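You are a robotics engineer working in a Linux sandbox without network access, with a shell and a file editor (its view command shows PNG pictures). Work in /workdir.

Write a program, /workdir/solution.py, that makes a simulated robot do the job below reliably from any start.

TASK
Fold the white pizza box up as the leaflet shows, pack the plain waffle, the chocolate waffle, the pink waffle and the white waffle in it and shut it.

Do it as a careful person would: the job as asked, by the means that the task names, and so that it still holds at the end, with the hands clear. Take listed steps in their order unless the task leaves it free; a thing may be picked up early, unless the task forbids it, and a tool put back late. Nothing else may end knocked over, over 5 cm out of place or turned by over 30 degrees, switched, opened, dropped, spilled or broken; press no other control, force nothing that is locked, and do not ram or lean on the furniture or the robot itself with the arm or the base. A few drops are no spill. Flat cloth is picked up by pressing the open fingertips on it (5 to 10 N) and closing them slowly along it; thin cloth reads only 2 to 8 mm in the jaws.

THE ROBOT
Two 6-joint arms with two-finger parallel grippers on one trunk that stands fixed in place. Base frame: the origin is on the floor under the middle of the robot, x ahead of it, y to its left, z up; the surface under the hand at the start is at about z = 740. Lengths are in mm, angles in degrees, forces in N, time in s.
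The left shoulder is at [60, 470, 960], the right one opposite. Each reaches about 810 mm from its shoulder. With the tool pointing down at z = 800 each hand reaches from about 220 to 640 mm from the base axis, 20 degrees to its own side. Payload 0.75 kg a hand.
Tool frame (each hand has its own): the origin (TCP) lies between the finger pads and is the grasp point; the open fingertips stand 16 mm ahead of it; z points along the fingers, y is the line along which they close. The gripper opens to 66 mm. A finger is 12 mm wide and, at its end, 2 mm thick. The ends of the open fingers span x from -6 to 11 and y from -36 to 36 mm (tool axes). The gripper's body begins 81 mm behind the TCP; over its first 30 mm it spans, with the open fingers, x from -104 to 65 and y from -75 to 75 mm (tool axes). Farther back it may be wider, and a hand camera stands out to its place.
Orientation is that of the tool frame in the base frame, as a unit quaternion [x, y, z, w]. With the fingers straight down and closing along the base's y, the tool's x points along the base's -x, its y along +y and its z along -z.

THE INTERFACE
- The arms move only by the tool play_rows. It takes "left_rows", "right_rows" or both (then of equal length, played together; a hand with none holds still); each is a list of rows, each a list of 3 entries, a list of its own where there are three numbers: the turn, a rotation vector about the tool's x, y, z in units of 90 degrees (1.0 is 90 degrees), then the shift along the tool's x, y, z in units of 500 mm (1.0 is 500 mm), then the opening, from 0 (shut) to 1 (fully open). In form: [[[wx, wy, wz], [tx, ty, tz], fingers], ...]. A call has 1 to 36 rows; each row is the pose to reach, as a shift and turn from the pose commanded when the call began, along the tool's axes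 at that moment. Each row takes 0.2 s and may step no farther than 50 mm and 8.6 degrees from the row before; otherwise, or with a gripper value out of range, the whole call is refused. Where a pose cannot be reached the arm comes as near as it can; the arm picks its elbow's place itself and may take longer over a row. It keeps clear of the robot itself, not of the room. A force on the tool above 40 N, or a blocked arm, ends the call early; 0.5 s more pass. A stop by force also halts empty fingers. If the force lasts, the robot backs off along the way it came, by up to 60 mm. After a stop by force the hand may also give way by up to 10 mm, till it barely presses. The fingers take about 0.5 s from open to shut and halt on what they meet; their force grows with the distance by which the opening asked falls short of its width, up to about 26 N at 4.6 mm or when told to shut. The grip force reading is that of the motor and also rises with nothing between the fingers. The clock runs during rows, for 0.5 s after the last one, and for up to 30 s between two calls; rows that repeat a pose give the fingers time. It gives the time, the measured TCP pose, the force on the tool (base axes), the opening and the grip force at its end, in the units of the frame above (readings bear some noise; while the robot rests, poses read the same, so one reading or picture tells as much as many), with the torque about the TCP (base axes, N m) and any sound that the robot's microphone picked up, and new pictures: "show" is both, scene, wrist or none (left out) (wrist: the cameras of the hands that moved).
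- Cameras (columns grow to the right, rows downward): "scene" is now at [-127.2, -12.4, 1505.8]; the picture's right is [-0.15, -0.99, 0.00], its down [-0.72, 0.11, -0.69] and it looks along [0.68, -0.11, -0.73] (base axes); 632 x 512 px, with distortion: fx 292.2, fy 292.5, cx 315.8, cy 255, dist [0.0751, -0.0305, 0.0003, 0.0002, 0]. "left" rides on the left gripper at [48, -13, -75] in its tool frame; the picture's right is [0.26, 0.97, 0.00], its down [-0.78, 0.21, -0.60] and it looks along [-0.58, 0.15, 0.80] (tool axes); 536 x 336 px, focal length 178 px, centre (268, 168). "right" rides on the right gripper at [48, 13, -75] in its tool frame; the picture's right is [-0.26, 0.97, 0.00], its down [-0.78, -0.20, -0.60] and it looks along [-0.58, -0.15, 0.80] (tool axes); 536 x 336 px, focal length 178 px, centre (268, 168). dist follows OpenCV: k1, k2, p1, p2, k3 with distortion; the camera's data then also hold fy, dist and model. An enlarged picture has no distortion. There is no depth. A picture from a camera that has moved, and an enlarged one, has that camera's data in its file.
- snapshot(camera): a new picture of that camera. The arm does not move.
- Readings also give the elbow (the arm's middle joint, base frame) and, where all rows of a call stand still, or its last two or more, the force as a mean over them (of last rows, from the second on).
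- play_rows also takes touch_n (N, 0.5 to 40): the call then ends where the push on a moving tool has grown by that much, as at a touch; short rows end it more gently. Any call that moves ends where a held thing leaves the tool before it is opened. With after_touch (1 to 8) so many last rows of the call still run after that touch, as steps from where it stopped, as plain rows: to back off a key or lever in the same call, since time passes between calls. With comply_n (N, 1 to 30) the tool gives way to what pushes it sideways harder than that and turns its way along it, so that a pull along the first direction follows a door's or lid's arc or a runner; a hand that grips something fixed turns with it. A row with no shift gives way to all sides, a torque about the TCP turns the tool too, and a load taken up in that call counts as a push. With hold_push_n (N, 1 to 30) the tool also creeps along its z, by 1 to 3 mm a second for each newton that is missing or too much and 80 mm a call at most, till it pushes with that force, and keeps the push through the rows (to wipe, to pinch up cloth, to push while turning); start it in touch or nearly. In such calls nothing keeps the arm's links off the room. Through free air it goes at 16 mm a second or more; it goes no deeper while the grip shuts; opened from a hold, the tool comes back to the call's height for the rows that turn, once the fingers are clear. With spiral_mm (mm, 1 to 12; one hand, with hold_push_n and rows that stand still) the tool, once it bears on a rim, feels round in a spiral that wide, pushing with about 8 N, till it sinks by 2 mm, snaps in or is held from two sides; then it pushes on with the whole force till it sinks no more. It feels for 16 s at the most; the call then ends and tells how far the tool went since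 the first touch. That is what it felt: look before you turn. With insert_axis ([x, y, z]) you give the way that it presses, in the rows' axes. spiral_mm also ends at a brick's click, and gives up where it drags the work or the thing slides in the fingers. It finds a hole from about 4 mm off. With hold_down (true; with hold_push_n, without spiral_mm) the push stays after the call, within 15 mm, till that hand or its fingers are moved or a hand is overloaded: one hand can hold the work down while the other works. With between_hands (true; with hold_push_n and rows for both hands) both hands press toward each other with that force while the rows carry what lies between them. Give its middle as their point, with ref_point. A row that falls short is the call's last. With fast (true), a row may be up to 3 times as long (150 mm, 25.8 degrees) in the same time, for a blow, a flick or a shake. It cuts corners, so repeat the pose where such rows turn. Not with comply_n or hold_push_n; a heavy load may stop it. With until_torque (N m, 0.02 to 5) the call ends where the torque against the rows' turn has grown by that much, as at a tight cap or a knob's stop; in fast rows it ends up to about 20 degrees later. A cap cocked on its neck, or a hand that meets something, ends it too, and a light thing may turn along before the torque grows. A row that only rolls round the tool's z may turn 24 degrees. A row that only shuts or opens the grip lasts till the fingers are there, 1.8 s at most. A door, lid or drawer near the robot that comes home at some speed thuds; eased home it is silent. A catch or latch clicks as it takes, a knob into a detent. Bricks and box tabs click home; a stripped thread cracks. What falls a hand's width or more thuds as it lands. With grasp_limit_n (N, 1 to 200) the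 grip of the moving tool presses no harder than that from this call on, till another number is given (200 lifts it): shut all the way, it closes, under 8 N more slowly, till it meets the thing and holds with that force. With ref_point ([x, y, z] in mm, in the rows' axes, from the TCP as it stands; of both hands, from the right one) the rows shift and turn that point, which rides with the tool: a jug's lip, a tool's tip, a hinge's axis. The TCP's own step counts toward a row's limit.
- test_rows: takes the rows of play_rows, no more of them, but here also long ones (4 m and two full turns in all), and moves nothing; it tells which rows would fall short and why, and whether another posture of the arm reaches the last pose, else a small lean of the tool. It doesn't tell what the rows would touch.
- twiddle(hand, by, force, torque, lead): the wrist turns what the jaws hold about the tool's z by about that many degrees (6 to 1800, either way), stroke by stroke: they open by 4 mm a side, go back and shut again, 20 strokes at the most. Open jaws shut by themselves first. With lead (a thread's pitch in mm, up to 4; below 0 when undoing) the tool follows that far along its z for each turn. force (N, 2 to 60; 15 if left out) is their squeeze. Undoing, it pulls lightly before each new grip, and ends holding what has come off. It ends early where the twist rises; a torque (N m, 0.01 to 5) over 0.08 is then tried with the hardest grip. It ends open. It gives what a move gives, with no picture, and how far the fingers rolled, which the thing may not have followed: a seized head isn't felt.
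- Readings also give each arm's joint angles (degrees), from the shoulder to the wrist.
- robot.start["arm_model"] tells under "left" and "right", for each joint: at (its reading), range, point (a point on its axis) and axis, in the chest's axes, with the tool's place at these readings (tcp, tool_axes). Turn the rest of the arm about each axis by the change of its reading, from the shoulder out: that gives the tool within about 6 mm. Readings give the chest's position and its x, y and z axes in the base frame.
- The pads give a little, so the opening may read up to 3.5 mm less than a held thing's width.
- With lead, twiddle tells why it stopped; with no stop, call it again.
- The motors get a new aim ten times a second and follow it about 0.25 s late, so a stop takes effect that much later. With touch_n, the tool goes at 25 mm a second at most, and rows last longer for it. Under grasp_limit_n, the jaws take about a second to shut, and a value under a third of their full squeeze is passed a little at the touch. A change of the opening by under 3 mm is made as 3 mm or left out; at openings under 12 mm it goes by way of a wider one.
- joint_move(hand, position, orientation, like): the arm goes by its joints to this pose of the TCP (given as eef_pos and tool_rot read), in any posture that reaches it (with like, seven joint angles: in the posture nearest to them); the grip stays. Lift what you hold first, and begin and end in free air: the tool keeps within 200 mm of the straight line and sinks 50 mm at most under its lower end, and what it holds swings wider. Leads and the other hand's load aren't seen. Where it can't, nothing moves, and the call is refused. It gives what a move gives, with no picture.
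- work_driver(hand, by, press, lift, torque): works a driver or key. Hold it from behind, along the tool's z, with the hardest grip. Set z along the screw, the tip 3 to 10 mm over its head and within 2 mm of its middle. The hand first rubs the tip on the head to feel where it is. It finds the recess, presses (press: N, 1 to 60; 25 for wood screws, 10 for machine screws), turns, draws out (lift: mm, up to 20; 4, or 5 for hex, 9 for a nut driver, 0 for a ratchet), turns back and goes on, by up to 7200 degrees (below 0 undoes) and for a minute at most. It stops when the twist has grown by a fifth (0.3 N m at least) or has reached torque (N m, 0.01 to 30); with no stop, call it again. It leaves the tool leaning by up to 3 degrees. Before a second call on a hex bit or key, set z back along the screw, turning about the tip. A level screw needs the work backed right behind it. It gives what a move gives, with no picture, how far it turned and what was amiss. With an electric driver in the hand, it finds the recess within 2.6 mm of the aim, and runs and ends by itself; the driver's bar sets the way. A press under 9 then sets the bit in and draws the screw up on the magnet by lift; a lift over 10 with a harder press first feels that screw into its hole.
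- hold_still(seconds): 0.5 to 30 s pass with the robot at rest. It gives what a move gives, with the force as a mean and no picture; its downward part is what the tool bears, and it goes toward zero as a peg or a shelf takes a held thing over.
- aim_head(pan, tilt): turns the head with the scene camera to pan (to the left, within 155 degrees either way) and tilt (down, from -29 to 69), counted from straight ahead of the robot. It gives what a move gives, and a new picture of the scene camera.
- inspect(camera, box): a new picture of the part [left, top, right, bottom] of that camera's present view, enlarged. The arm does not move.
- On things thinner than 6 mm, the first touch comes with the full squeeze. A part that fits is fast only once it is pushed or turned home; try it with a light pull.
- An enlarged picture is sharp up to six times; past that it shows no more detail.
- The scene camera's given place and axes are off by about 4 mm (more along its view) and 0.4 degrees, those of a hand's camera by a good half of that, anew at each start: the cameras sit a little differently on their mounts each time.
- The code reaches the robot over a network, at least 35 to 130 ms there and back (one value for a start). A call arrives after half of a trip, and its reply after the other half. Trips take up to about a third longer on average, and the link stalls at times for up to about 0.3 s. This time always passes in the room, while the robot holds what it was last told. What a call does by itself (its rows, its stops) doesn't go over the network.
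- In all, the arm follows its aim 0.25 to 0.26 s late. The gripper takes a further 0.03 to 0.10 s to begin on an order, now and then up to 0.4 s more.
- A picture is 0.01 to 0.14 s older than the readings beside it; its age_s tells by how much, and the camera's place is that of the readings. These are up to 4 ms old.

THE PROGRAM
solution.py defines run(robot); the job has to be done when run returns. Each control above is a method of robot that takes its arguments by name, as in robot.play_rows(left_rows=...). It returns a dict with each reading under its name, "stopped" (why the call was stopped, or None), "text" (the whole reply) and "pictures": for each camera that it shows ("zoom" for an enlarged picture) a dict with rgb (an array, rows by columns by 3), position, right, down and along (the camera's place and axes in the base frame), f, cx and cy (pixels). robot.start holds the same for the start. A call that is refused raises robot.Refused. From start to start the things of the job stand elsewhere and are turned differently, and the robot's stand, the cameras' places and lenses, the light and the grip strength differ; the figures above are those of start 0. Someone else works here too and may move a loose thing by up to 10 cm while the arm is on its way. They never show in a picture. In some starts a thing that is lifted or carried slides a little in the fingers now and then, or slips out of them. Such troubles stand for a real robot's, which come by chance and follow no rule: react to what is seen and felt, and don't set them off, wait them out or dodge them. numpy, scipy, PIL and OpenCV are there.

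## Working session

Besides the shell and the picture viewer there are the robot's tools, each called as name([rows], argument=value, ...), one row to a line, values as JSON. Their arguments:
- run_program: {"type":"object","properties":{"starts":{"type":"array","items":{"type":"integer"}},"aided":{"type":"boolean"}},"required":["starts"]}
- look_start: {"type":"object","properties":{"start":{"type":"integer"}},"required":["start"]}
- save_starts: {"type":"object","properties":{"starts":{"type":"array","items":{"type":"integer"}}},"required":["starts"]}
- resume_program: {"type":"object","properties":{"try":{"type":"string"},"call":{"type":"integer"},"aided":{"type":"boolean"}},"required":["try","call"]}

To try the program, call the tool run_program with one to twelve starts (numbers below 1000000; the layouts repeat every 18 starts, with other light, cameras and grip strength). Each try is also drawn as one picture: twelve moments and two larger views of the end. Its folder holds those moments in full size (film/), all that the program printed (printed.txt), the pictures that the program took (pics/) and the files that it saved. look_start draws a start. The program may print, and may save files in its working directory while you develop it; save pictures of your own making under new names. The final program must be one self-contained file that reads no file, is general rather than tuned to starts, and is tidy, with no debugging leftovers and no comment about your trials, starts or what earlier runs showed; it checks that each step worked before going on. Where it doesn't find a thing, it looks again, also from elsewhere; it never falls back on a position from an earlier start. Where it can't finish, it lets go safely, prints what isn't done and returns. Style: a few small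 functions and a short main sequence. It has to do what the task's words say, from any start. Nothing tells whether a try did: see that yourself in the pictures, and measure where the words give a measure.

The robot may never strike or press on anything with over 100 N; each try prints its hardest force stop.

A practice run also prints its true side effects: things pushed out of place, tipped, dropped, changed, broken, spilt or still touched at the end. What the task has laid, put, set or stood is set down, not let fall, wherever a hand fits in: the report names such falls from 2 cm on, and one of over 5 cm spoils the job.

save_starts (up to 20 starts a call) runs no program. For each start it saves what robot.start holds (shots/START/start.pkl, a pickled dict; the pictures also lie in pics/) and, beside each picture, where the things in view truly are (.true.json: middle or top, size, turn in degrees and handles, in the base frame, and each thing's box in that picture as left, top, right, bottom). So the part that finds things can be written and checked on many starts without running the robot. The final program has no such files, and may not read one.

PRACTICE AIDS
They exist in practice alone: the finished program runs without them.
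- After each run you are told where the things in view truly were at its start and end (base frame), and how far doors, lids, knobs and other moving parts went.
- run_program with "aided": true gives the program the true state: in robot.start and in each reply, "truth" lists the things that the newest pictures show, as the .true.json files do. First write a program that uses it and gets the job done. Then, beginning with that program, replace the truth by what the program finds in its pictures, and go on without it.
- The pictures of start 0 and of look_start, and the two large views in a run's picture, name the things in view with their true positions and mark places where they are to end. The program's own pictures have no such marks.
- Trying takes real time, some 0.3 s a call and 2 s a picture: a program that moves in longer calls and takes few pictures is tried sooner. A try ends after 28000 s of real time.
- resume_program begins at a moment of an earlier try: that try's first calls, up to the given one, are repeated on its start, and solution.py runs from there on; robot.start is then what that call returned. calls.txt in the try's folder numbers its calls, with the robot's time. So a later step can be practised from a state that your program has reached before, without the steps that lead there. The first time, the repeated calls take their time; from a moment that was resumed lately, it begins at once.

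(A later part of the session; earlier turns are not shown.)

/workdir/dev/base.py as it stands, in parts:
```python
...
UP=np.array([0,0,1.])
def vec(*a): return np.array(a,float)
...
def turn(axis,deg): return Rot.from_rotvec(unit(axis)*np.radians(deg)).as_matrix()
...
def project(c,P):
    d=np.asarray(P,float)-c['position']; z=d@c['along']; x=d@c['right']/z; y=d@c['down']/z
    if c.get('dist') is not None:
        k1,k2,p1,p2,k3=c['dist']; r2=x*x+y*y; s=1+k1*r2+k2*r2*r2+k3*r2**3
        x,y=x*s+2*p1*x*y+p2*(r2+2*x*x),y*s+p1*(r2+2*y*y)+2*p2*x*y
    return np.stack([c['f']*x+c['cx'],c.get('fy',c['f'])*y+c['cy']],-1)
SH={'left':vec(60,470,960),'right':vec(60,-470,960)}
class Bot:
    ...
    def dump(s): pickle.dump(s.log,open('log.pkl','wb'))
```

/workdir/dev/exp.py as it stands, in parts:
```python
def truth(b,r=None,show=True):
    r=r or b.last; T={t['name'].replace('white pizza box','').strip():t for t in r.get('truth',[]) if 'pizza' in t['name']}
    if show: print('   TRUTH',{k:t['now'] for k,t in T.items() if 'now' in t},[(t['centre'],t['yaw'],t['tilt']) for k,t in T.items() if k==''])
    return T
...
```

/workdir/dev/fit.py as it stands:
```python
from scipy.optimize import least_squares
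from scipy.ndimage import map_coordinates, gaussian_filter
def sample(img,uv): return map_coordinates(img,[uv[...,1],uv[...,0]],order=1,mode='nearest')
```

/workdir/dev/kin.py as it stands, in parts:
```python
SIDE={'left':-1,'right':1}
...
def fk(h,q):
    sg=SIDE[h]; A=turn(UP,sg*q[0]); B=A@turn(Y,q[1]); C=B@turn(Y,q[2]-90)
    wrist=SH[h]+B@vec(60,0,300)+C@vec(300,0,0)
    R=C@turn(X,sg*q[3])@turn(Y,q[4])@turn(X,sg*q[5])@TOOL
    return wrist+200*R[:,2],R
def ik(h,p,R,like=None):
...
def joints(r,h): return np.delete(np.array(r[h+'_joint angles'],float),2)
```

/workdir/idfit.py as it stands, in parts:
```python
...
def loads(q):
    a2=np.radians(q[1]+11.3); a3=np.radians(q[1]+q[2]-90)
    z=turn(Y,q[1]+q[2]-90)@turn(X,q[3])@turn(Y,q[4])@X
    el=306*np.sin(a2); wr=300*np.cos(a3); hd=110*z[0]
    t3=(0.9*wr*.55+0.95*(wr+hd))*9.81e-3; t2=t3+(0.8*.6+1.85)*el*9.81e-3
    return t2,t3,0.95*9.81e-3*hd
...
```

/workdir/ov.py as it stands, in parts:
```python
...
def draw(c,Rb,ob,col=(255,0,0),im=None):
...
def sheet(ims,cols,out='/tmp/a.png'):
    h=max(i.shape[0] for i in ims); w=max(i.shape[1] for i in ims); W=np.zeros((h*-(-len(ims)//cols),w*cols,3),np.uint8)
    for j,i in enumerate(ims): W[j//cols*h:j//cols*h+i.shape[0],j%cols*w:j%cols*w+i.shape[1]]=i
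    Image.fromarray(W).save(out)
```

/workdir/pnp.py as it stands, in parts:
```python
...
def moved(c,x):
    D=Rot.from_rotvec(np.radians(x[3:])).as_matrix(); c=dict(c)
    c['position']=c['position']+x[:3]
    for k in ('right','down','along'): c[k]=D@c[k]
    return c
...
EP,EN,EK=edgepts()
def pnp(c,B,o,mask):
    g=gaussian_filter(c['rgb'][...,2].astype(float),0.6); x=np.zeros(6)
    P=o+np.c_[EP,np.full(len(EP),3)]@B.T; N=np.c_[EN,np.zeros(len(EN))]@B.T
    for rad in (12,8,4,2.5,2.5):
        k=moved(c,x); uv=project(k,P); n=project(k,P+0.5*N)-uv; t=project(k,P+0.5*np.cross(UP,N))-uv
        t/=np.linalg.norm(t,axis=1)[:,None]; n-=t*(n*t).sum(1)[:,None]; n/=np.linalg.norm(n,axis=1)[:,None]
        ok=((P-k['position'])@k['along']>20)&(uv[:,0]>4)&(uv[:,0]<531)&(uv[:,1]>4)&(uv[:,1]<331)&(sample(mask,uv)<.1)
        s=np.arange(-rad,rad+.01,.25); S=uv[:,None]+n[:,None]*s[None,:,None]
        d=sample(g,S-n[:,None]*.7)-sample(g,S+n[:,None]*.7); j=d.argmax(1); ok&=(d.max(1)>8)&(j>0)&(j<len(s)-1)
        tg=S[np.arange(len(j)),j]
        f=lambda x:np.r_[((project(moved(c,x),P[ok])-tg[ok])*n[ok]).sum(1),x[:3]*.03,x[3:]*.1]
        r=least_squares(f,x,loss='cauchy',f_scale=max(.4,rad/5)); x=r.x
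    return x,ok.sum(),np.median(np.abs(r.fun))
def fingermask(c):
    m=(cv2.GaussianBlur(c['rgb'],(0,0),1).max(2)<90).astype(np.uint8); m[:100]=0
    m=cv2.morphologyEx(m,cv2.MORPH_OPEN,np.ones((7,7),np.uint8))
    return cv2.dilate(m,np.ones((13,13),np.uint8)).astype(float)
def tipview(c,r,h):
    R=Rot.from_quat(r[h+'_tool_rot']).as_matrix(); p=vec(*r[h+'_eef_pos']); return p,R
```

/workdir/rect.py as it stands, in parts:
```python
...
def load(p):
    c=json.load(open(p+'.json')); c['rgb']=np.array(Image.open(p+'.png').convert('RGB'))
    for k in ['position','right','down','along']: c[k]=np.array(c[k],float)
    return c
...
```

```bash
cd /workdir
cat >> pnp.py <<'E'
def coarse(c,B,o,mask):
    g=gaussian_filter(np.log(c['rgb'][...,2]+10.),1.5)
    P=o+np.c_[EP,np.full(len(EP),3)]@B.T; N=np.c_[EN,np.zeros(len(EN))]@B.T
    uv=project(c,P); n=project(c,P+0.5*N)-uv; t=project(c,P+0.5*np.cross(UP,N))-uv
    t/=np.linalg.norm(t,axis=1)[:,None]; n-=t*(n*t).sum(1)[:,None]; n/=np.linalg.norm(n,axis=1)[:,None]
    ok=((P-c['position'])@c['along']>20)&(EK==0)&(np.abs(uv-[268,168])<[290,190]).all(1); P=P[ok]; n=n[ok]
    G=np.stack(np.meshgrid(*[np.arange(-6,6.1,1)]*3),-1).reshape(-1,3); best=(-1e9,None)
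    for w in G:
        uv=project(moved(c,np.r_[0,0,0,w]),P); v=(sample(mask,uv)<.1)&(np.abs(uv-[268,168])<[265,165]).all(1)
        s=(np.clip(sample(g,uv-2.5*n)-sample(g,uv+2.5*n),-.3,.3)*v).sum()
        if s>best[0]: best=(s,w)
    return np.r_[0,0,0,best[1]]
E
sed -i 's/def pnp(c,B,o,mask):/def pnp(c,B,o,mask,x0=None):/; s/0.6); x=np.zeros(6)/0.6); x=np.zeros(6) if x0 is None else x0/; s/for rad in (12,8,4,2.5,2.5)/for rad in (7,4,2.5,2.5)/' pnp.py
python3 - <<'E'
exec(open('/workdir/pnp.py').read())
out={}
for s,o,yaw in [(16,vec(408,100,740),178),(4,vec(395,137,740),174),(3,vec(423,181,740),170)]:
  L=pickle.load(open(f'/workdir/runs/007_start{s}/log.pkl','rb')); ims=[]
  for h in ('left','right'):
    for tag,cm,r in L:
        if h in r['pictures']:
            c=r['pictures'][h]; B=turn(UP,yaw); m=fingermask(c); x,n,e=pnp(c,B,o,m,coarse(c,B,o,m)); p,R=tipview(c,r,h)
            D=Rot.from_rotvec(np.radians(x[3:])).as_matrix(); tip=p+R@vec(0,0,16); tt=c['position']+x[:3]+D@(tip-c['position'])
            if s!=3: print(s,h[0],'drot',x[3:],'tool',R.T@x[3:],'dtip',tt-tip,n,round(e,2),'q',joints(r,h).round())
            out.setdefault((s,h),[]).append((c,r,x,n,e,B,o))
            ims.append(draw(moved(c,x),B,o))
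pickle.dump(out,open('/tmp/pnp.pkl','wb')); sheet(ims[::2],4)
E
```

```text
16 l drot [-3.8 -1.7  2.1] tool [ 2.1 -3.5 -2.2] dtip [-8.3 -9.9  4.2] 164 0.24 q [ 48.  21. 102.   0.  53.  15.]
16 l drot [-4.2 -1.4  1.7] tool [-4.4 -0.5 -1.8] dtip [-2.1 -4.7  5.3] 175 0.25 q [  40.   35.   73.    2.   66. -113.]
16 l drot [-4.3 -0.1  0.7] tool [-2.2 -3.2 -2.1] dtip [-9.6 -5.6  6.1] 108 0.01 q [ 61.  38.  70. -13.  52. -52.]
16 l drot [-4.1 -1.1  1.8] tool [-1.1 -3.9 -2.2] dtip [-9.6 -9.5  4.4] 208 0.02 q [ 53.  14. 107.  -4.  54. -34.]
16 l drot [-3.8 -0.9  1.5] tool [ 3.4 -1.7 -1.8] dtip [-10.6 -12.5   3.6] 187 0.25 q [55. 20. 93. -4. 63. 44.]
16 l drot [-3.6 -1.4  2.9] tool [-4.   1.8 -2.1] dtip [ 3.7 -0.1  8.2] 121 0.02 q [  41.   36.   75.   23.   53. -139.]
16 l drot [-3.9 -0.   1.3] tool [ 2.7 -1.8 -2.5] dtip [-13.2  -9.6   5.4] 164 0.25 q [ 60.  15. 116. -21.  28.  52.]
16 l drot [-4.2 -1.4  1. ] tool [-2.3 -3.2 -2.3] dtip [-8.4 -4.8  6. ] 139 0.03 q [ 43.  23.  92. -14.  45. -51.]
16 l drot [-3.5 -1.   2. ] tool [ 3.5  0.2 -2.1] dtip [ -4.7 -10.8   5.7] 135 0.22 q [48. 38. 77. -0. 57. 72.]
16 l drot [-3.9 -1.4  2.2] tool [-4.1 -0.2 -2.3] dtip [-1.2 -4.3  7.8] 152 0.23 q [  44.   25.   95.    6.   47. -109.]
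16 l drot [-3.2 -2.4  3. ] tool [ 0.2 -4.2 -2.6] dtip [-6.  -4.7  7.7] 194 0.24 q [ 42.   0. 127.  13.  30.  -1.]
16 l drot [-3.5 -0.7  1.6] tool [ 3.6  0.7 -1.6] dtip [ -4.8 -12.3   3.9] 131 0.21 q [49. 47. 58. -0. 76. 72.]
16 r drot [-1.7 -2.9  4.7] tool [ 0.2  0.4 -5.8] dtip [-1.9  7.2 -1.5] 109 0.26 q [ 52.  31.  90.   9.  29. -71.]
16 r drot [-1.4 -2.5  4.9] tool [-1.1 -1.3 -5.5] dtip [ 3.2  4.2 -1.2] 148 0.23 q [ 63.  34.  81. -15.  49. 103.]
16 r drot [-1.6 -3.8  3.5] tool [ 0.3  2.  -5.1] dtip [-6.4  3.8 -1.9] 112 0.22 q [ 51.  55.  49.  19.  51. -90.]
16 r drot [-1.5 -3.2  4.6] tool [ 1.4  0.2 -5.6] dtip [-1.9  7.7 -1.7] 116 0.22 q [ 52.  27.  93.   7.  37. -28.]
16 r drot [-1.4 -3.   4.9] tool [-0.2  1.1 -5.8] dtip [-1.5  3.7 -2.5] 116 0.26 q [ 44.  26. 110.  51.  27. -88.]
16 r drot [-0.8 -2.1  5.1] tool [ 1.7 -0.9 -5.2] dtip [ 2.4  5.9 -3.9] 132 0.21 q [56. 36. 80. -0. 60. 13.]
16 r drot [-1.4 -3.   5. ] tool [ 0.1  0.4 -6. ] dtip [-1.8  4.7 -2.7] 112 0.24 q [ 52.  37.  84.  12.  30. -92.]
16 r drot [-1.8 -3.2  4.4] tool [-1.2  0.8 -5.5] dtip [-3.6  3.4 -4.9] 164 0.24 q [  33.   34.   95.   47.   37. -152.]
16 r drot [-3.2 -2.8  4. ] tool [-1.  -1.3 -5.6] dtip [ 0.9 -4.1 -2.4] 189 0.24 q [ 72.  38.  71. 151. -49. -29.]
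16 r drot [-1.5 -1.9  4.9] tool [ 1.2  1.2 -5.2] dtip [-0.   5.7 -2.6] 131 0.25 q [ 50.  50.  58.  -6.  63. -62.]
16 r drot [-1.4 -2.8  5.3] tool [-1.  -0.5 -6. ] dtip [ 1.   5.5 -1.9] 142 0.22 q [ 65.  28. 100. -22.  28. 109.]
16 r drot [-1.  -2.4  4.5] tool [ 0.7  2.1 -4.7] dtip [-1.7  3.7 -3.2] 168 0.25 q [ 47.  47.  49.   3.  80. -90.]
4 l drot [-0.4  0.6  2.3] tool [ 0.5  0.2 -2.3] dtip [1.1 3.2 1. ] 133 0.24 q [ 48.  21. 102.   0.  53.  15.]
4 l drot [-0.2  1.2  2.1] tool [ 0.3 -1.  -2.2] dtip [ 1.4 -0.2  2.1] 115 0.24 q [  40.   35.   73.    2.   66. -113.]
4 l drot [-0.3  0.8  2.4] tool [ 0.7  0.  -2.5] dtip [0.8 1.7 1.4] 179 0.23 q [ 52.  14. 107.  -4.  55. -34.]
4 l drot [-0.3  0.5  2.3] tool [ 0.2  0.4 -2.3] dtip [-0.4  3.4  1.1] 136 0.24 q [55. 20. 93. -4. 63. 44.]
4 l drot [-0.3  1.7  1.8] tool [-0.1 -0.8 -2.4] dtip [0.8 1.3 2.8] 81 0.05 q [  41.   36.   75.   23.   53. -140.]
4 l drot [-0.9  0.7  2.2] tool [ 0.1  0.1 -2.5] dtip [ 0.8  6.3 -0.5] 126 0.23 q [ 60.  15. 116. -21.  28.  52.]
4 l drot [-0.1  0.8  2.4] tool [-0.3  0.5 -2.5] dtip [-0.1  1.8  1.4] 107 0.22 q [48. 38. 78.  0. 57. 72.]
4 l drot [-0.3  1.4  2.1] tool [ 0.4 -0.8 -2.4] dtip [2.1 0.7 2. ] 95 0.23 q [  44.   25.   95.    6.   48. -109.]
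4 l drot [-0.9  1.1  2.1] tool [ 0.4  0.  -2.5] dtip [1.  3.6 0.3] 177 0.25 q [ 42.   0. 127.  13.  30.  -1.]
4 l drot [-0.1  0.5  2.2] tool [-0.1  0.5 -2.1] dtip [-0.6  1.8  1.7] 104 0.23 q [49. 47. 58. -0. 76. 72.]
4 l drot [-0.5  0.9  2.3] tool [ 0.4  0.1 -2.5] dtip [0.9 3.2 1.3] 138 0.25 q [ 48.  23. 109.   2.  36.  -2.]
4 l drot [-0.8  0.6  2.4] tool [ 0.2  0.1 -2.6] dtip [0.5 4.1 0.4] 177 0.23 q [ 54.   4. 126. -17.  34.  17.]
4 r drot [ 2.   1.4 -3.6] tool [-1.2 -0.8  4.1] dtip [-1.8  3.6  3.7] 101 0.26 q [60. 26. 97.  3. 35. 21.]
4 r drot [ 2.8  2.5 -2. ] tool [-3.5  1.2  2.2] dtip [-3.7  2.7  4.3] 174 0.25 q [61. 48. 46.  3. 82. 42.]
4 r drot [ 2.9  2.6 -2.3] tool [0.2 3.8 2.4] dtip [-2.6  2.9  4. ] 72 0.08 q [ 61.  54.  47.  -1.  78. 111.]
4 r drot [ 2.7  1.9 -3.3] tool [-2.9  1.2  3.5] dtip [-3.9  4.3  3.3] 142 0.22 q [56. 20. 95.  2. 59. 47.]
4 r drot [ 2.8  1.9 -2.9] tool [-1.4 -2.1  3.7] dtip [-3.8 -0.3  2.6] 131 0.25 q [ 52.  38.  74. -12.  55. -38.]
4 r drot [ 2.8  2.  -3.2] tool [ 1.9 -0.5  4.3] dtip [ 4.8 -3.9  7.5] 127 0.24 q [  53.   44.   70.   18.   33. -119.]
4 r drot [ 1.3  2.6 -3.4] tool [1.5 0.1 4.2] dtip [ 1.6 -9.8 -0.7] 94 0.04 q [ 67.  45.  73. 142. -34. -37.]
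4 r drot [ 2.7  2.2 -3. ] tool [-2.9  0.8  3.4] dtip [-2.2  3.7  4.8] 227 0.25 q [58. 20. 93.  8. 55. 42.]
4 r drot [-4.8 -7.4 -6.1] tool [8.5 6.3 1.5] dtip [-45.3   3.1   6.1] 89 0.41 q [ 48.  28. 100.  39.  36. -82.]
4 r drot [ 2.6  2.7 -2.2] tool [-1.8  2.4  3.1] dtip [-1.3  1.6  2.9] 117 0.22 q [66. 51. 49. -8. 66. 72.]
4 r drot [ 2.5  2.4 -2.4] tool [-0.6  3.3  2.6] dtip [-3.6  2.5  2.6] 105 0.23 q [ 65.  48.  57.  -4.  73. 100.]
4 r drot [ 2.6  2.  -3.4] tool [-2.5 -0.   4. ] dtip [1.8 2.4 6.5] 226 0.24 q [59. 22. 98. 19. 38. 39.]
```

View /tmp/a.png

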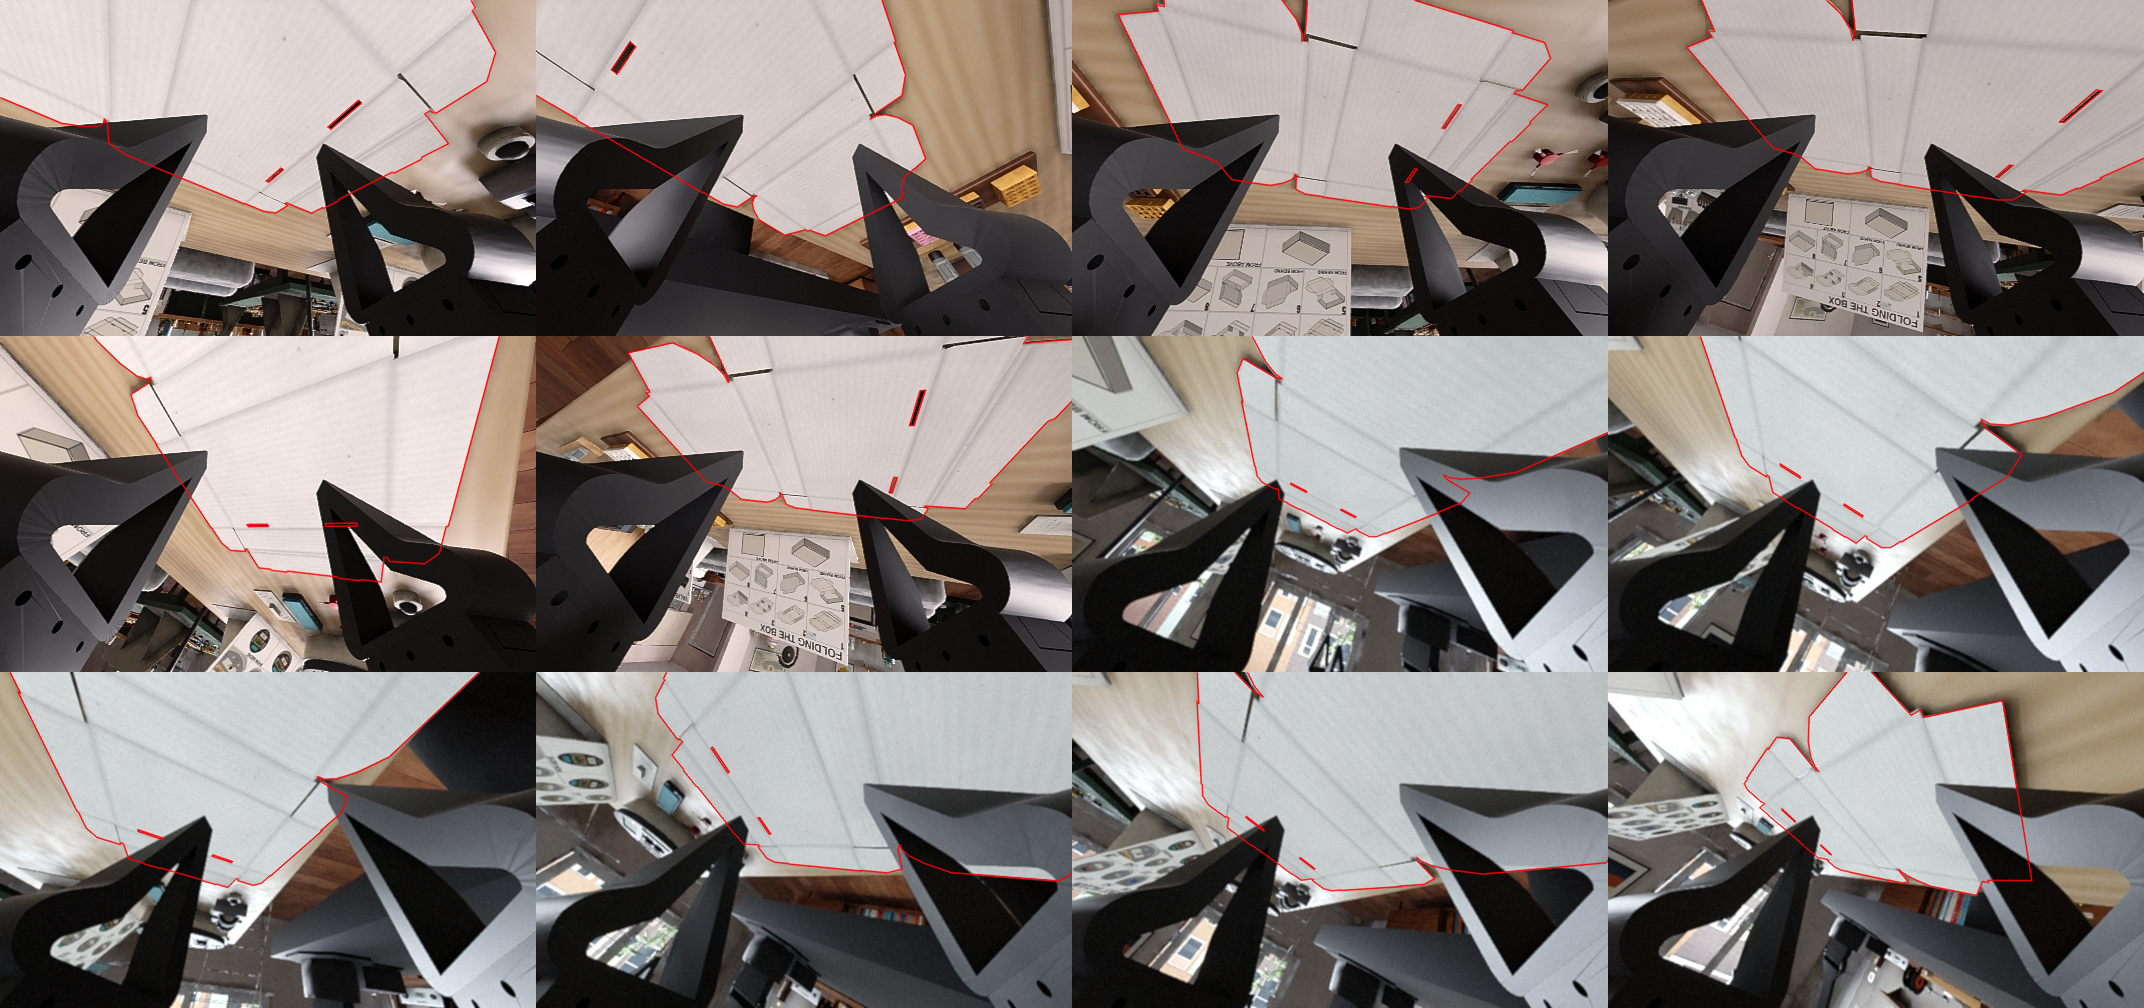

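```bash
cd /workdir; cat > calfit.py <<'E'
exec(open('/workdir/pnp.py').read())
np.set_printoptions(precision=1)
D=pickle.load(open('/tmp/pnp.pkl','rb'))
def corr(c,B,o,x):
    mask=fingermask(c); g=gaussian_filter(c['rgb'][...,2].astype(float),0.6)
    P=o+np.c_[EP,np.full(len(EP),3)]@B.T; N=np.c_[EN,np.zeros(len(EN))]@B.T; rad=2
    k=moved(c,x); uv=project(k,P); n=project(k,P+0.5*N)-uv; t=project(k,P+0.5*np.cross(UP,N))-uv
    t/=np.linalg.norm(t,axis=1)[:,None]; n-=t*(n*t).sum(1)[:,None]; n/=np.linalg.norm(n,axis=1)[:,None]
    ok=((P-k['position'])@k['along']>20)&(uv[:,0]>4)&(uv[:,0]<531)&(uv[:,1]>4)&(uv[:,1]<331)&(sample(mask,uv)<.1)
    s=np.arange(-rad,rad+.01,.1); S=uv[:,None]+n[:,None]*s[None,:,None]
    d=sample(g,S-n[:,None]*.7)-sample(g,S+n[:,None]*.7); j=d.argmax(1); ok&=(d.max(1)>8)&(j>0)&(j<len(s)-1)
    return P[ok],S[np.arange(len(j)),j][ok],n[ok]
rv=lambda w:Rot.from_rotvec(np.radians(w)).as_matrix()
def true(h,q,x):
    p,R=fk(h,q+x[:6]); A=rv(x[9:12]); p=SH[h]+A@(p-SH[h])+x[6:9]; return p,A@R
for (s,h),V in D.items():
    V=[v for v in V if v[4]<.3]; obs=[]
    for c,r,x,n,e,B,o in V:
        p,R=tipview(c,r,h); q=joints(r,h); C=np.column_stack([c['right'],c['down'],c['along']])
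        obs.append((c,q,R.T@(c['position']-p),R.T@C,corr(c,B,o,x),ik(h,p,R,q)))
    if s==16: print('mount',np.mean([o[2] for o in obs],0),np.std([o[2] for o in obs],0), np.round(np.mean([o[3] for o in obs],0),4).tolist())
    for name,use,qi in [('j+cam',[0,1,2,3,4,5,12,13,14,15,16,17],5),('j+base+cam',list(range(18)),5),('same,jointread',list(range(18)),1),('+f',list(range(19)),5)]:
        def f(y):
            x=np.zeros(19); x[use]=y; out=[]
            for ob in obs:
                c,_,t,M,(P,tg,n),_=ob
                p,R=true(h,ob[qi],x); C=R@M@rv(x[15:18])
                k=dict(c,position=p+R@(t+x[12:15]),right=C[:,0],down=C[:,1],along=C[:,2],f=c['f']*(1+x[18]/100))
                out.append(((project(k,P)-tg)*n).sum(1))
            return np.concatenate(out+[x*np.r_[[.02]*6,[.05]*3,[.2]*3,[.05]*3,[.5]*3,.1]])
        r=least_squares(f,np.zeros(len(use))); r=least_squares(f,r.x,loss='cauchy',f_scale=.5); x=np.zeros(19); x[use]=r.x
        print(s,h,name,'med',round(np.median(np.abs(r.fun)),3),'dq',x[:6],'base',x[6:12],'cam',x[12:])
E
python3 calfit.py
```

```text
mount [ 47.5 -12.6 -75.5] [0.3 0.2 0.1] [[0.2562, -0.7756, -0.5769], [0.9666, 0.2054, 0.1532], [-0.0003, -0.5969, 0.8023]]
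16 left j+cam med 0.502 dq [ 0.1 -0.7  1.3  2.3 -3.7  1.8] base [0. 0. 0. 0. 0. 0.] cam [ 6.5 -3.5 -4.  -0.7 -0.4  1.   0. ]
16 left j+base+cam med 0.206 dq [-1.  -0.1 -0.1  2.3 -3.4 -0.4] base [-15.4  -1.3  -2.1   0.1  -0.1   0. ] cam [ 2.4 -2.4 -4.5 -0.3  0.3  0.   0. ]
16 left same,jointread med 0.324 dq [-1.  -0.7 -0.1  2.4 -3.3 -0.2] base [-16.1  -1.1  -4.6   0.4  -0.1   0. ] cam [ 2.3 -1.9 -4.8 -0.2  0.1  0.3  0. ]
16 left +f med 0.207 dq [-1.  -0.2 -0.1  2.3 -3.4 -0.4] base [-15.4  -1.4  -1.8   0.2  -0.    0. ] cam [ 2.2 -2.3 -4.  -0.3  0.3  0.  -0.2]
mount [ 47.7  13.1 -74.8] [0.5 0.8 0.2] [[-0.2556, -0.7758, -0.5768], [0.9668, -0.2048, -0.1529], [0.0005, -0.5968, 0.8024]]
16 right j+cam med 0.273 dq [ 0.6  0.1  0.1 -1.8 -0.9 27. ] base [0. 0. 0. 0. 0. 0.] cam [ -2.6 -23.7   1.8   0.1  18.3 -24.5   0. ]
16 right j+base+cam med 0.259 dq [ 0.9  0.6  0.2 -1.7 -0.9 -2.9] base [ 1.6 -0.1  0.9  0.2 -0.5  0. ] cam [-2.8  0.2  2.3  0.1  0.4 -0.3  0. ]
16 right same,jointread med 0.308 dq [ 0.6  0.1  0.4 -1.7 -0.9 -3.6] base [-0.3  1.2  0.8  0.1 -0.3  0. ] cam [-3.2  0.4  2.7  0.   0.1  0.   0. ]
16 right +f med 0.254 dq [ 0.9  0.7  0.2 -1.7 -0.9 -2.9] base [ 1.8 -0.2  0.6  0.3 -0.5  0. ] cam [-2.5  0.4  1.7  0.1  0.3 -0.2  0.3]
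4 left j+cam med 0.275 dq [-0.4 -0.1  0.1  0.6  0.4  1.5] base [0. 0. 0. 0. 0. 0.] cam [ 0.6  1.6 -0.6 -0.2 -0.  -0.3  0. ]
4 left j+base+cam med 0.217 dq [ 0.1 -0.   0.1  0.8  0.4  2.1] base [ 3.3  2.  -1.1  0.  -0.2 -0. ] cam [ 0.8  1.2 -1.8 -0.2 -0.2 -0.   0. ]
4 left same,jointread med 0.27 dq [  0.2   0.2   0.3   0.7   0.3 108.1] base [ 4.4  2.1  0.5 -0.3 -0.4 -0. ] cam [-49.7  62.6  -0.8   0.  -63.5  84.8   0. ]
4 left +f med 0.209 dq [0.1 0.  0.  0.8 0.4 2.1] base [ 3.1  2.  -1.7 -0.  -0.2  0. ] cam [ 1.5  1.  -2.9 -0.2 -0.1 -0.   0.5]
4 right j+cam med 0.32 dq [-1.1 -0.6  0.4  3.8 -0.6  0.6] base [0. 0. 0. 0. 0. 0.] cam [ 1.7  0.6  0.6 -0.2  0.3 -0.1  0. ]
4 right j+base+cam med 0.207 dq [-1.4  0.4 -0.2  3.4 -0.7  0.5] base [-6.6 -0.8  0.6  0.5 -0.3 -0. ] cam [-0.2 -0.   0.7  0.1  0.2 -0.2  0. ]
4 right same,jointread med 0.285 dq [-1.4  0.4 -0.2  3.7 -0.6 56.5] base [-6.4 -1.2 -0.1  0.5 -0.4 -0. ] cam [-10.5 -45.2  -0.1   0.   33.8 -45.3   0. ]
4 right +f med 0.21 dq [-1.4  0.4 -0.2  3.4 -0.7  0.6] base [-6.5 -0.8  0.6  0.5 -0.3 -0. ] cam [-0.4 -0.1  0.8  0.1  0.3 -0.2 -0.1]
3 left j+cam med 0.244 dq [  0.5  -0.   -0.2  -0.6  -0.1 -50.2] base [0. 0. 0. 0. 0. 0.] cam [-25.  -33.6   0.   -0.2  30.7 -40.6   0. ]
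3 left j+base+cam med 0.219 dq [ 0.  -0.6 -0.6 -0.8  0.3 -0.3] base [-3.9 -2.4 -2.4  0.2  0.5 -0. ] cam [ 1.8  1.1 -0.9 -0.3  0.6 -0.3  0. ]
3 left same,jointread med 0.239 dq [-0.1 -0.9 -0.4 -0.8  0.2 -0.1] base [-4.3 -3.3 -4.2  0.3  0.6 -0. ] cam [ 1.7  1.5 -2.4 -0.3  0.5 -0.1  0. ]
3 left +f med 0.209 dq [ 0.1 -0.5 -0.6 -0.8  0.3 -0.1] base [-3.7 -2.  -3.   0.2  0.5  0. ] cam [ 2.7  0.8 -1.9 -0.3  0.5 -0.1  0.6]
3 right j+cam med 0.248 dq [-0.1  0.   0.1  0.8 -0.7 -2.4] base [0. 0. 0. 0. 0. 0.] cam [-2.1 -0.5  2.9 -0.2  0.3  0.1  0. ]
3 right j+base+cam med 0.245 dq [ 0.2  0.1  0.3  0.8 -0.8 -2.3] base [ 2.  -1.  -1.   0.2 -0.4  0. ] cam [-2.  -0.   3.3 -0.1  0.2  0.3  0. ]
3 right same,jointread med 0.303 dq [ 0.3  0.4  0.6  1.  -0.8 -2. ] base [ 4.9 -1.2 -2.1  0.6 -0.6  0. ] cam [-2.5  0.4  1.3 -0.   0.2  0.1  0. ]
3 right +f med 0.242 dq [ 0.2 -0.4  0.5  0.9 -0.7 -2.4] base [ 2.9 -0.7 -1.5 -0.1 -0.2  0. ] cam [-3.1 -0.3  4.3 -0.1  0.2  0.3 -1. ]
```

```bash
cd /workdir
python3 - <<'E'
exec(open('/workdir/ov.py').read())
np.set_printoptions(precision=2)
A=[];Bc=[];C=[]
lg=lambda R:np.degrees(Rot.from_matrix(R).as_rotvec())
for s in (16,4,3):
    L=pickle.load(open(f'runs/007_start{s}/log.pkl','rb'))
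    for h in SH:
        M=np.array([[0.2562,-0.7756,-0.5769],[0.9666,0.2054,0.1532],[0,-0.5969,0.8023]]) if h=='left' else np.array([[-0.2556,-0.7758,-0.5768],[0.9668,-0.2048,-0.1529],[0,-0.5968,0.8024]])
        t=vec(47.6,12.8*SIDE[h],-75.2)
        for tag,cm,r in L:
            if h in r['pictures']:
                c=r['pictures'][h]; p=vec(*r[h+'_eef_pos']); R=Rot.from_quat(r[h+'_tool_rot']).as_matrix(); pj,Rj=fk(h,joints(r,h))
                Rc=np.column_stack([c['right'],c['down'],c['along']])@M.T; pc=c['position']-Rc@t
                A.append(np.r_[p-pj,lg(R@Rj.T)]);Bc.append(np.r_[p-pc,lg(R@Rc.T)]);C.append(np.r_[pj-pc,lg(Rj@Rc.T)])
print('eef-joint',np.std(A,0),np.mean(A,0));print('eef-cam',np.std(Bc,0));print('joint-cam',np.std(C,0))
L=pickle.load(open(f'runs/007_start3/log.pkl','rb'))
for tag,cm,r in L[3:9]: print(tag,r['left_eef_pos'],r['left_tool_rot'],r['left_joint angles'],r['right_eef_pos'],r['right_joint angles'])
E
```

```text
eef-joint [0.28 0.41 0.32 0.08 0.06 0.06] [-0.24 -0.05  0.52 -0.   -0.01  0.01]
eef-cam [0.59 0.28 0.5  0.07 0.07 0.06]
joint-cam [0.6  0.58 0.54 0.06 0.08 0.06]
jump [377.1, 191.9, 839.1] [-0.084, 0.991, -0.012, 0.101] [44.9, 19.7, 0.0, 109.0, -11.5, 43.3, 62.4] [298.6, -399.2, 996.4] [16.6, -25.6, 0.0, 127.6, -0.1, 69.0, 1.8]
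play [377.5, 191.7, 839.0] [-0.084, 0.991, -0.012, 0.101] [44.9, 19.8, 0.0, 108.9, -11.5, 43.3, 62.4] [298.5, -399.2, 996.4] [16.6, -25.6, 0.0, 127.6, -0.1, 68.9, 1.8]
jump [346.5, 149.7, 855.0] [0.28, 0.959, -0.021, 0.034] [48.1, 21.0, 0.0, 102.4, 0.2, 52.1, 15.4] [298.6, -399.6, 996.3] [16.5, -25.6, 0.0, 127.7, -0.1, 68.9, 1.7]
play [346.5, 149.6, 855.1] [0.28, 0.959, -0.022, 0.033] [48.1, 21.0, 0.0, 102.3, 0.2, 52.1, 15.4] [298.6, -399.6, 996.2] [16.5, -25.6, 0.0, 127.7, -0.1, 68.9, 1.7]
jump [459.5, 130.9, 876.4] [0.969, 0.242, 0.013, 0.045] [39.6, 35.3, 0.0, 73.3, 2.0, 66.4, -113.2] [298.6, -399.7, 996.2] [16.5, -25.6, 0.0, 127.7, -0.1, 68.9, 1.7]
play [459.7, 130.8, 876.6] [0.969, 0.242, 0.013, 0.045] [39.6, 35.3, 0.0, 73.2, 2.0, 66.5, -113.2] [298.6, -399.7, 996.2] [16.5, -25.6, 0.0, 127.7, -0.1, 68.9, 1.7]
```

```bash
cd /workdir; cat > dev/geo.py <<'E'
"""Folds the pizza box as its leaflet shows, packs the four waffles and shuts the lid.

Lengths are in mm, angles in degrees. The box frame has its origin on the table under the middle of
the box's floor, x across the box and y from the front wall toward the lid.
"""
import cv2
import numpy as np
from scipy.ndimage import gaussian_filter, map_coordinates
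from scipy.optimize import least_squares
from scipy.spatial.transform import Rotation

TABLE = 740.0
CARD = 3.0
X, Y, UP = np.eye(3)


class Trouble(Exception):
    """A step that could not be finished."""


# ---------------------------------------------------------------- geometry

def vec(*values):
    return np.array(values, float)


def unit(v):
    return np.asarray(v, float) / np.linalg.norm(v, axis=-1, keepdims=True)


def spin(degrees):
    return Rotation.from_rotvec(degrees, degrees=True).as_matrix()


def spin_of(R):
    return Rotation.from_matrix(R).as_rotvec(degrees=True)


def turn(axis, degrees):
    (x, y, z), c, s = axis, np.cos(np.radians(degrees)), np.sin(np.radians(degrees))
    return c * np.eye(3) + s * np.array([[0, -z, y], [z, 0, -x], [-y, x, 0]]) + (1 - c) * np.outer(axis, axis)


def wrap(degrees):
    return (degrees + 180) % 360 - 180


def polar(degrees):
    return np.cos(np.radians(degrees)), np.sin(np.radians(degrees))


def bearing(v):
    return np.degrees(np.arctan2(v[1], v[0]))


def attitude(along, closing):
    """The tool orientation whose fingers point `along` and close as nearly as may be along `closing`."""
    z = unit(along)
    y = unit(closing - np.dot(closing, z) * z)
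    return np.column_stack([np.cross(y, z), y, z])


def leaning(toward, lean, roll=0):
    """Fingers leaning from straight down toward a bearing, closing across it but for the roll."""
    return turn(UP, toward) @ turn(Y, 180 - lean) @ turn(UP, roll)


E
cat > dev/cam.py <<'E'
# ---------------------------------------------------------------- cameras

class View:
    """A picture with its camera."""

    def __init__(self, picture):
        self.rgb = picture["rgb"]
        self.place = vec(*picture["position"])
        self.axes = np.column_stack([picture[k] for k in ("right", "down", "along")])
        self.focal = vec(picture["f"], picture.get("fy", picture["f"]))
        self.centre = vec(picture["cx"], picture["cy"])
        self.bend = picture.get("dist", (0, 0))[:2]
        self.size = vec(*self.rgb.shape[1::-1])
        self.light = gaussian_filter(np.log(self.rgb[..., 2] + 15.0), 0.7)

    def pixel(self, points):
        d = (points - self.place) @ self.axes
        xy = d[..., :2] / np.maximum(d[..., 2:], 1)
        r2 = (xy ** 2).sum(-1, keepdims=True)
        return xy * (1 + self.bend[0] * r2 + self.bend[1] * r2 ** 2) * self.focal + self.centre

    def shows(self, pixels, margin=3):
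        return ((pixels > margin) & (pixels < self.size - 1 - margin)).all(-1)

    def from_above(self, xs, ys, z):
        """The picture laid out on the level plane at height z, rows along xs and columns along ys."""
        grid = np.stack(np.broadcast_arrays(xs[:, None], ys[None], z), -1)
        return cv2.remap(self.rgb, self.pixel(grid).astype(np.float32), None, cv2.INTER_LINEAR)

    def normals(self, points, along, outward):
        """Where points of edges lie in the picture, and the way across each edge there."""
        at = self.pixel(points)
        tangent = unit(self.pixel(points + 0.5 * along) - at + 1e-9)
        across = tangent[:, ::-1] * [1, -1]
        side = np.sign(((self.pixel(points + 0.5 * outward) - at) * across).sum(1, keepdims=True))
        return at, across * side

    def edges(self, at, across, reach):
        """The nearby places where the picture falls from light to dark, and which of them were found."""
        steps = np.linspace(-reach, reach, 33)
        line = at[:, None] + across[:, None] * steps[:, None]
        drop = sample(self.light, line - 0.8 * across[:, None]) - sample(self.light, line + 0.8 * across[:, None])
        lit = np.exp(sample(self.light, line - 2 * across[:, None]))
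        best = (drop * lit ** 1.5).argmax(1)
        each = np.arange(len(at))
        return line[each, best], (drop[each, best] > 0.04) & (best > 0) & (best < 32) & self.shows(at)


def sample(image, pixels):
    return map_coordinates(image, [pixels[..., 1], pixels[..., 0]], order=1, mode="nearest")


def misses(view, points, found, across):
    return ((view.pixel(points) - found) * across).sum(1)


E
cat > dev/blank.py <<'E'
# ---------------------------------------------------------------- the flat blank

HALF_OUTLINE = [(42, -183.5), (44, -186.7), (74, -186.7), (76, -183.5), (101.5, -183.5), (104, -135.5), (104, -129),
                (108, -129), (110, -136), (145, -136), (155.5, -116), (155.5, -75.7), (157, -75.7), (157, 75.7),
                (155.5, 75.7), (155.5, 113), (145, 133), (110, 133), (102.4, 136), (110, 137), (120, 143), (132, 158),
                (144.5, 182), (144.5, 254), (102.4, 270), (102.4, 277.2), (97.5, 277.2), (86, 318.5)]
OUTLINE = np.array(HALF_OUTLINE + [(-x, y) for x, y in HALF_OUTLINE[::-1]])
SLOTS = [np.array([(a, -74.7), (a, -70), (b, -70), (b, -74.7)]) for a, b in ((41, 77), (-77, -41))]


def rim(polygon, step=5.0):
    """Points along a polygon's longer edges, with the directions along the edge and out of the polygon."""
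    points, along = [], []
    for a, b in zip(polygon, np.roll(polygon, -1, 0)):
        length = np.linalg.norm(b - a)
        for t in np.arange(2.5, length - 2.4, step) if length > 4.5 else ():
            points.append((*(a + (b - a) * t / length), CARD))
            along.append((*(b - a) / length, 0))
    return np.array(points), np.array(along), np.cross(along, UP)


BLANK_RIM = [np.concatenate(part) for part in zip(rim(OUTLINE), *(rim(slot, 3) for slot in SLOTS))]


def placed(pose, points):
    """Box-frame points in the base frame, for a pose (x, y, yaw) of the box."""
    return np.asarray(points, float) @ turn(UP, pose[2]).T + vec(pose[0], pose[1], TABLE)


def rim_at(pose, edge=BLANK_RIM):
    R = turn(UP, pose[2]).T
    return placed(pose, edge[0]), edge[1] @ R, edge[2] @ R


def rough_blank(view):
    """The best match of the blank's outline on the table, and how good it is."""
    cell = 3.0
    xs, ys = np.arange(-130, 1000, cell), np.arange(-560, 720, cell)
    blue = view.from_above(xs, ys, TABLE + CARD)[..., 2].astype(np.float32)
    middle = blue[(xs > 260) & (xs < 580)][:, (ys > -200) & (ys < 380)]
    card = np.percentile(middle, 85)
    paleness = np.clip((blue / card - 0.72) / 0.2, 0, 1).astype(np.float32)
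    best = (-1, None)
    for yaw in range(0, 360, 3):
        shape = np.zeros((240, 240), np.uint8)
        corners = OUTLINE @ turn(UP, yaw)[:2, :2].T / cell + 120
        cv2.fillPoly(shape, [np.round(corners[:, ::-1] * 16).astype(np.int32)], 1, shift=4)
        inside = (shape - cv2.erode(shape, np.ones((9, 9)))).astype(np.float32)
        outside = (cv2.dilate(shape, np.ones((9, 9))) - shape).astype(np.float32)
        score = cv2.matchTemplate(paleness, inside / inside.sum() - outside / outside.sum(), cv2.TM_CCORR)
        row, column = np.unravel_index(score.argmax(), score.shape)
        if score.max() > best[0]:
            best = (score.max(), vec(xs[row + 120], ys[column + 120], yaw))
    return best


def fit_rim(view, pose, edge=BLANK_RIM, reaches=(8, 4, 2, 2)):
    """The pose that lays an outline on the picture's edges, and the share of the outline that was met."""
    for reach in reaches:
        at, across = view.normals(*rim_at(pose, edge))
        found, ok = view.edges(at, across, reach)
        fit = least_squares(lambda p: misses(view, placed(p, edge[0][ok]), found[ok], across[ok]), pose,
                            loss="cauchy", f_scale=max(0.5, reach / 5))
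        pose = fit.x
    return pose, (np.abs(fit.fun) < 1.2).sum() / len(at)


E
cat > lib.py <<'E'
import pickle,json,sys,time
from PIL import Image
for f in ('geo','cam','blank'): exec(open(f'/workdir/dev/{f}.py').read())
np.set_printoptions(precision=2,suppress=True,linewidth=200)
def sheet(ims,cols,out='/tmp/a.png'):
    h=max(i.shape[0] for i in ims); w=max(i.shape[1] for i in ims); W=np.zeros((h*-(-len(ims)//cols),w*cols,3),np.uint8)
    for j,i in enumerate(ims): W[j//cols*h:j//cols*h+i.shape[0],j%cols*w:j%cols*w+i.shape[1]]=i
    Image.fromarray(W).save(out)
def pic(p):
    c=json.load(open(p+'.json')); c['rgb']=np.array(Image.open(p+'.png').convert('RGB')); return c
def truths(i):
    T={}
    for c in ['scene','left','right']:
        for t in json.load(open(f'/workdir/shots/{i}/pics/000_{c}.true.json'))['things']: T[t['name']]=t
    return T
E
python3 - <<'E'
exec(open('/workdir/lib.py').read())
for i in range(18):
    v=View(pickle.load(open(f'/workdir/shots/{i}/start.pkl','rb'))['pictures']['scene']); t=truths(i)['white pizza box']
    t0=time.time(); s,p=rough_blank(v); q,sh=fit_rim(v,p,reaches=(3,2,1.5)); print(i,round(s,2),q-[*t['centre'][:2],t['yaw']%360],round(sh,2),round(time.time()-t0,1))
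# outline refinement
res={}
for f,p0 in [(f'002_start0/pics/{n:03d}_zoom',(429,166,183)) for n in (7,)]+[(None,s) for s in (16,4,3)]:
    if f: v=View(pic('/workdir/runs/'+f))
    else: v=View([r for t,c,r in pickle.load(open(f'/workdir/runs/007_start{p0}/log.pkl','rb')) if t=='zoom'][0]['pictures']['zoom'])
    s,p=rough_blank(v); q,sh=fit_rim(v,p); print(s,q,sh)
    for k,(a,b) in enumerate(zip(OUTLINE,np.roll(OUTLINE,-1,0))):
        if np.linalg.norm(b-a)<10: continue
        ts=np.linspace(.15,.85,12); P=np.c_[a+(b-a)*ts[:,None],np.full(12,3)]; al=np.tile(np.r_[unit(b-a),0],(12,1)); e=(P,al,np.cross(al,UP))
        W=rim_at(q,e); at,ac=v.normals(*W); fo,ok=v.edges(at,ac,4); sc=((v.pixel(W[0]+W[2])-at)*ac).sum(1)
        d=((fo-at)*ac).sum(1)/sc; res.setdefault((tuple(a),tuple(b)),[]).append((np.median(d[:6]),np.median(d[6:])))
for k,d in res.items(): print(np.array(k).ravel(),np.median(d,0))
E
```

```text
0 0.73 [ 2.15  5.08 -0.05] 0.96 0.4
1 0.55 [-1.24  6.73 -0.67] 0.66 0.4
2 0.77 [-5.22  0.98  0.09] 0.96 0.4
3 0.77 [-2.87  3.52 -0.3 ] 0.95 0.4
4 0.6 [1.7  0.69 0.03] 0.96 0.4
5 0.67 [10.65  0.38  0.14] 0.84 0.4
6 0.68 [-5.88 -8.53 -0.  ] 0.96 0.4
7 0.55 [-11.99  -0.74  -0.56] 0.77 0.4
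8 0.82 [ 5.33  0.44 -0.88] 0.85 0.4
9 0.73 [ 6.77 -7.16 -0.19] 0.91 0.4
10 0.73 [6.79 3.07 0.18] 0.98 0.4
11 0.63 [-7.31 -1.28  0.32] 0.87 0.4
12 0.66 [-6.83  2.75  0.4 ] 0.79 0.4
13 0.79 [-0.26  4.39  0.24] 0.8 0.4
14 0.76 [6.29 7.54 0.53] 0.97 0.4
15 0.67 [-1.    1.38 -0.11] 0.89 0.4
16 0.74 [-0.2   1.68 -0.35] 0.99 0.4
17 0.72 [11.26  6.48 -0.57] 0.9 0.4
0.83427775 [429.49 170.05 182.97] 0.988950276243094
0.53977084 [407.05 100.62 177.6 ] 0.44751381215469616
0.59838057 [391.17 135.28 173.96] 0.47790055248618785
0.7637395 [418.16 183.39 169.87] 0.8425414364640884
[  44.  -186.7   74.  -186.7] [-0.29 -1.03]
[  76.  -183.5  101.5 -183.5] [ 0.22 -0.55]
[ 101.5 -183.5  104.  -135.5] [0.58 0.39]
[ 110. -136.  145. -136.] [-0.89 -0.84]
[ 145.  -136.   155.5 -116. ] [-0.47 -0.6 ]
[ 155.5 -116.   155.5  -75.7] [-0.31 -0.21]
[157.  -75.7 157.   75.7] [-0.42 -0.09]
[155.5  75.7 155.5 113. ] [-0.71 -0.67]
[155.5 113.  145.  133. ] [-0.14 -0.09]
[145. 133. 110. 133.] [-0.04 -0.08]
[110. 137. 120. 143.] [ 0.36 -0.01]
[120. 143. 132. 158.] [0.05 0.09]
[132.  158.  144.5 182. ] [0.19 0.09]
[144.5 182.  144.5 254. ] [-0.32 -0.09]
[144.5 254.  102.4 270. ] [-0.04  0.33]
[ 97.5 277.2  86.  318.5] [0.08 0.23]
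[ 86.  318.5 -86.  318.5] [-0.36 -1.28]
[-86.  318.5 -97.5 277.2] [-0.32 -0.26]
[-102.4  270.  -144.5  254. ] [-0.51 -0.73]
[-144.5  254.  -144.5  182. ] [-0.42 -0.42]
[-144.5  182.  -132.   158. ] [0.13 0.04]
[-132.  158. -120.  143.] [ 0.03 -0.03]
[-120.  143. -110.  137.] [-0.05  0.3 ]
[-110.  133. -145.  133.] [-0.12 -0.19]
[-145.   133.  -155.5  113. ] [-0.92 -1.06]
[-155.5  113.  -155.5   75.7] [-0.57 -0.76]
[-157.    75.7 -157.   -75.7] [-0.29 -0.29]
[-155.5  -75.7 -155.5 -116. ] [-0.65 -0.58]
[-155.5 -116.  -145.  -136. ] [-0.31 -0.3 ]
[-145. -136. -110. -136.] [-0.35 -0.35]
[-104.  -135.5 -101.5 -183.5] [-0.14 -0.14]
[-101.5 -183.5  -76.  -183.5] [0.17 0.  ]
[ -74.  -186.7  -44.  -186.7] [-0.23 -0.28]
[ -42.  -183.5   42.  -183.5] [ 0.46 -0.2 ]
```

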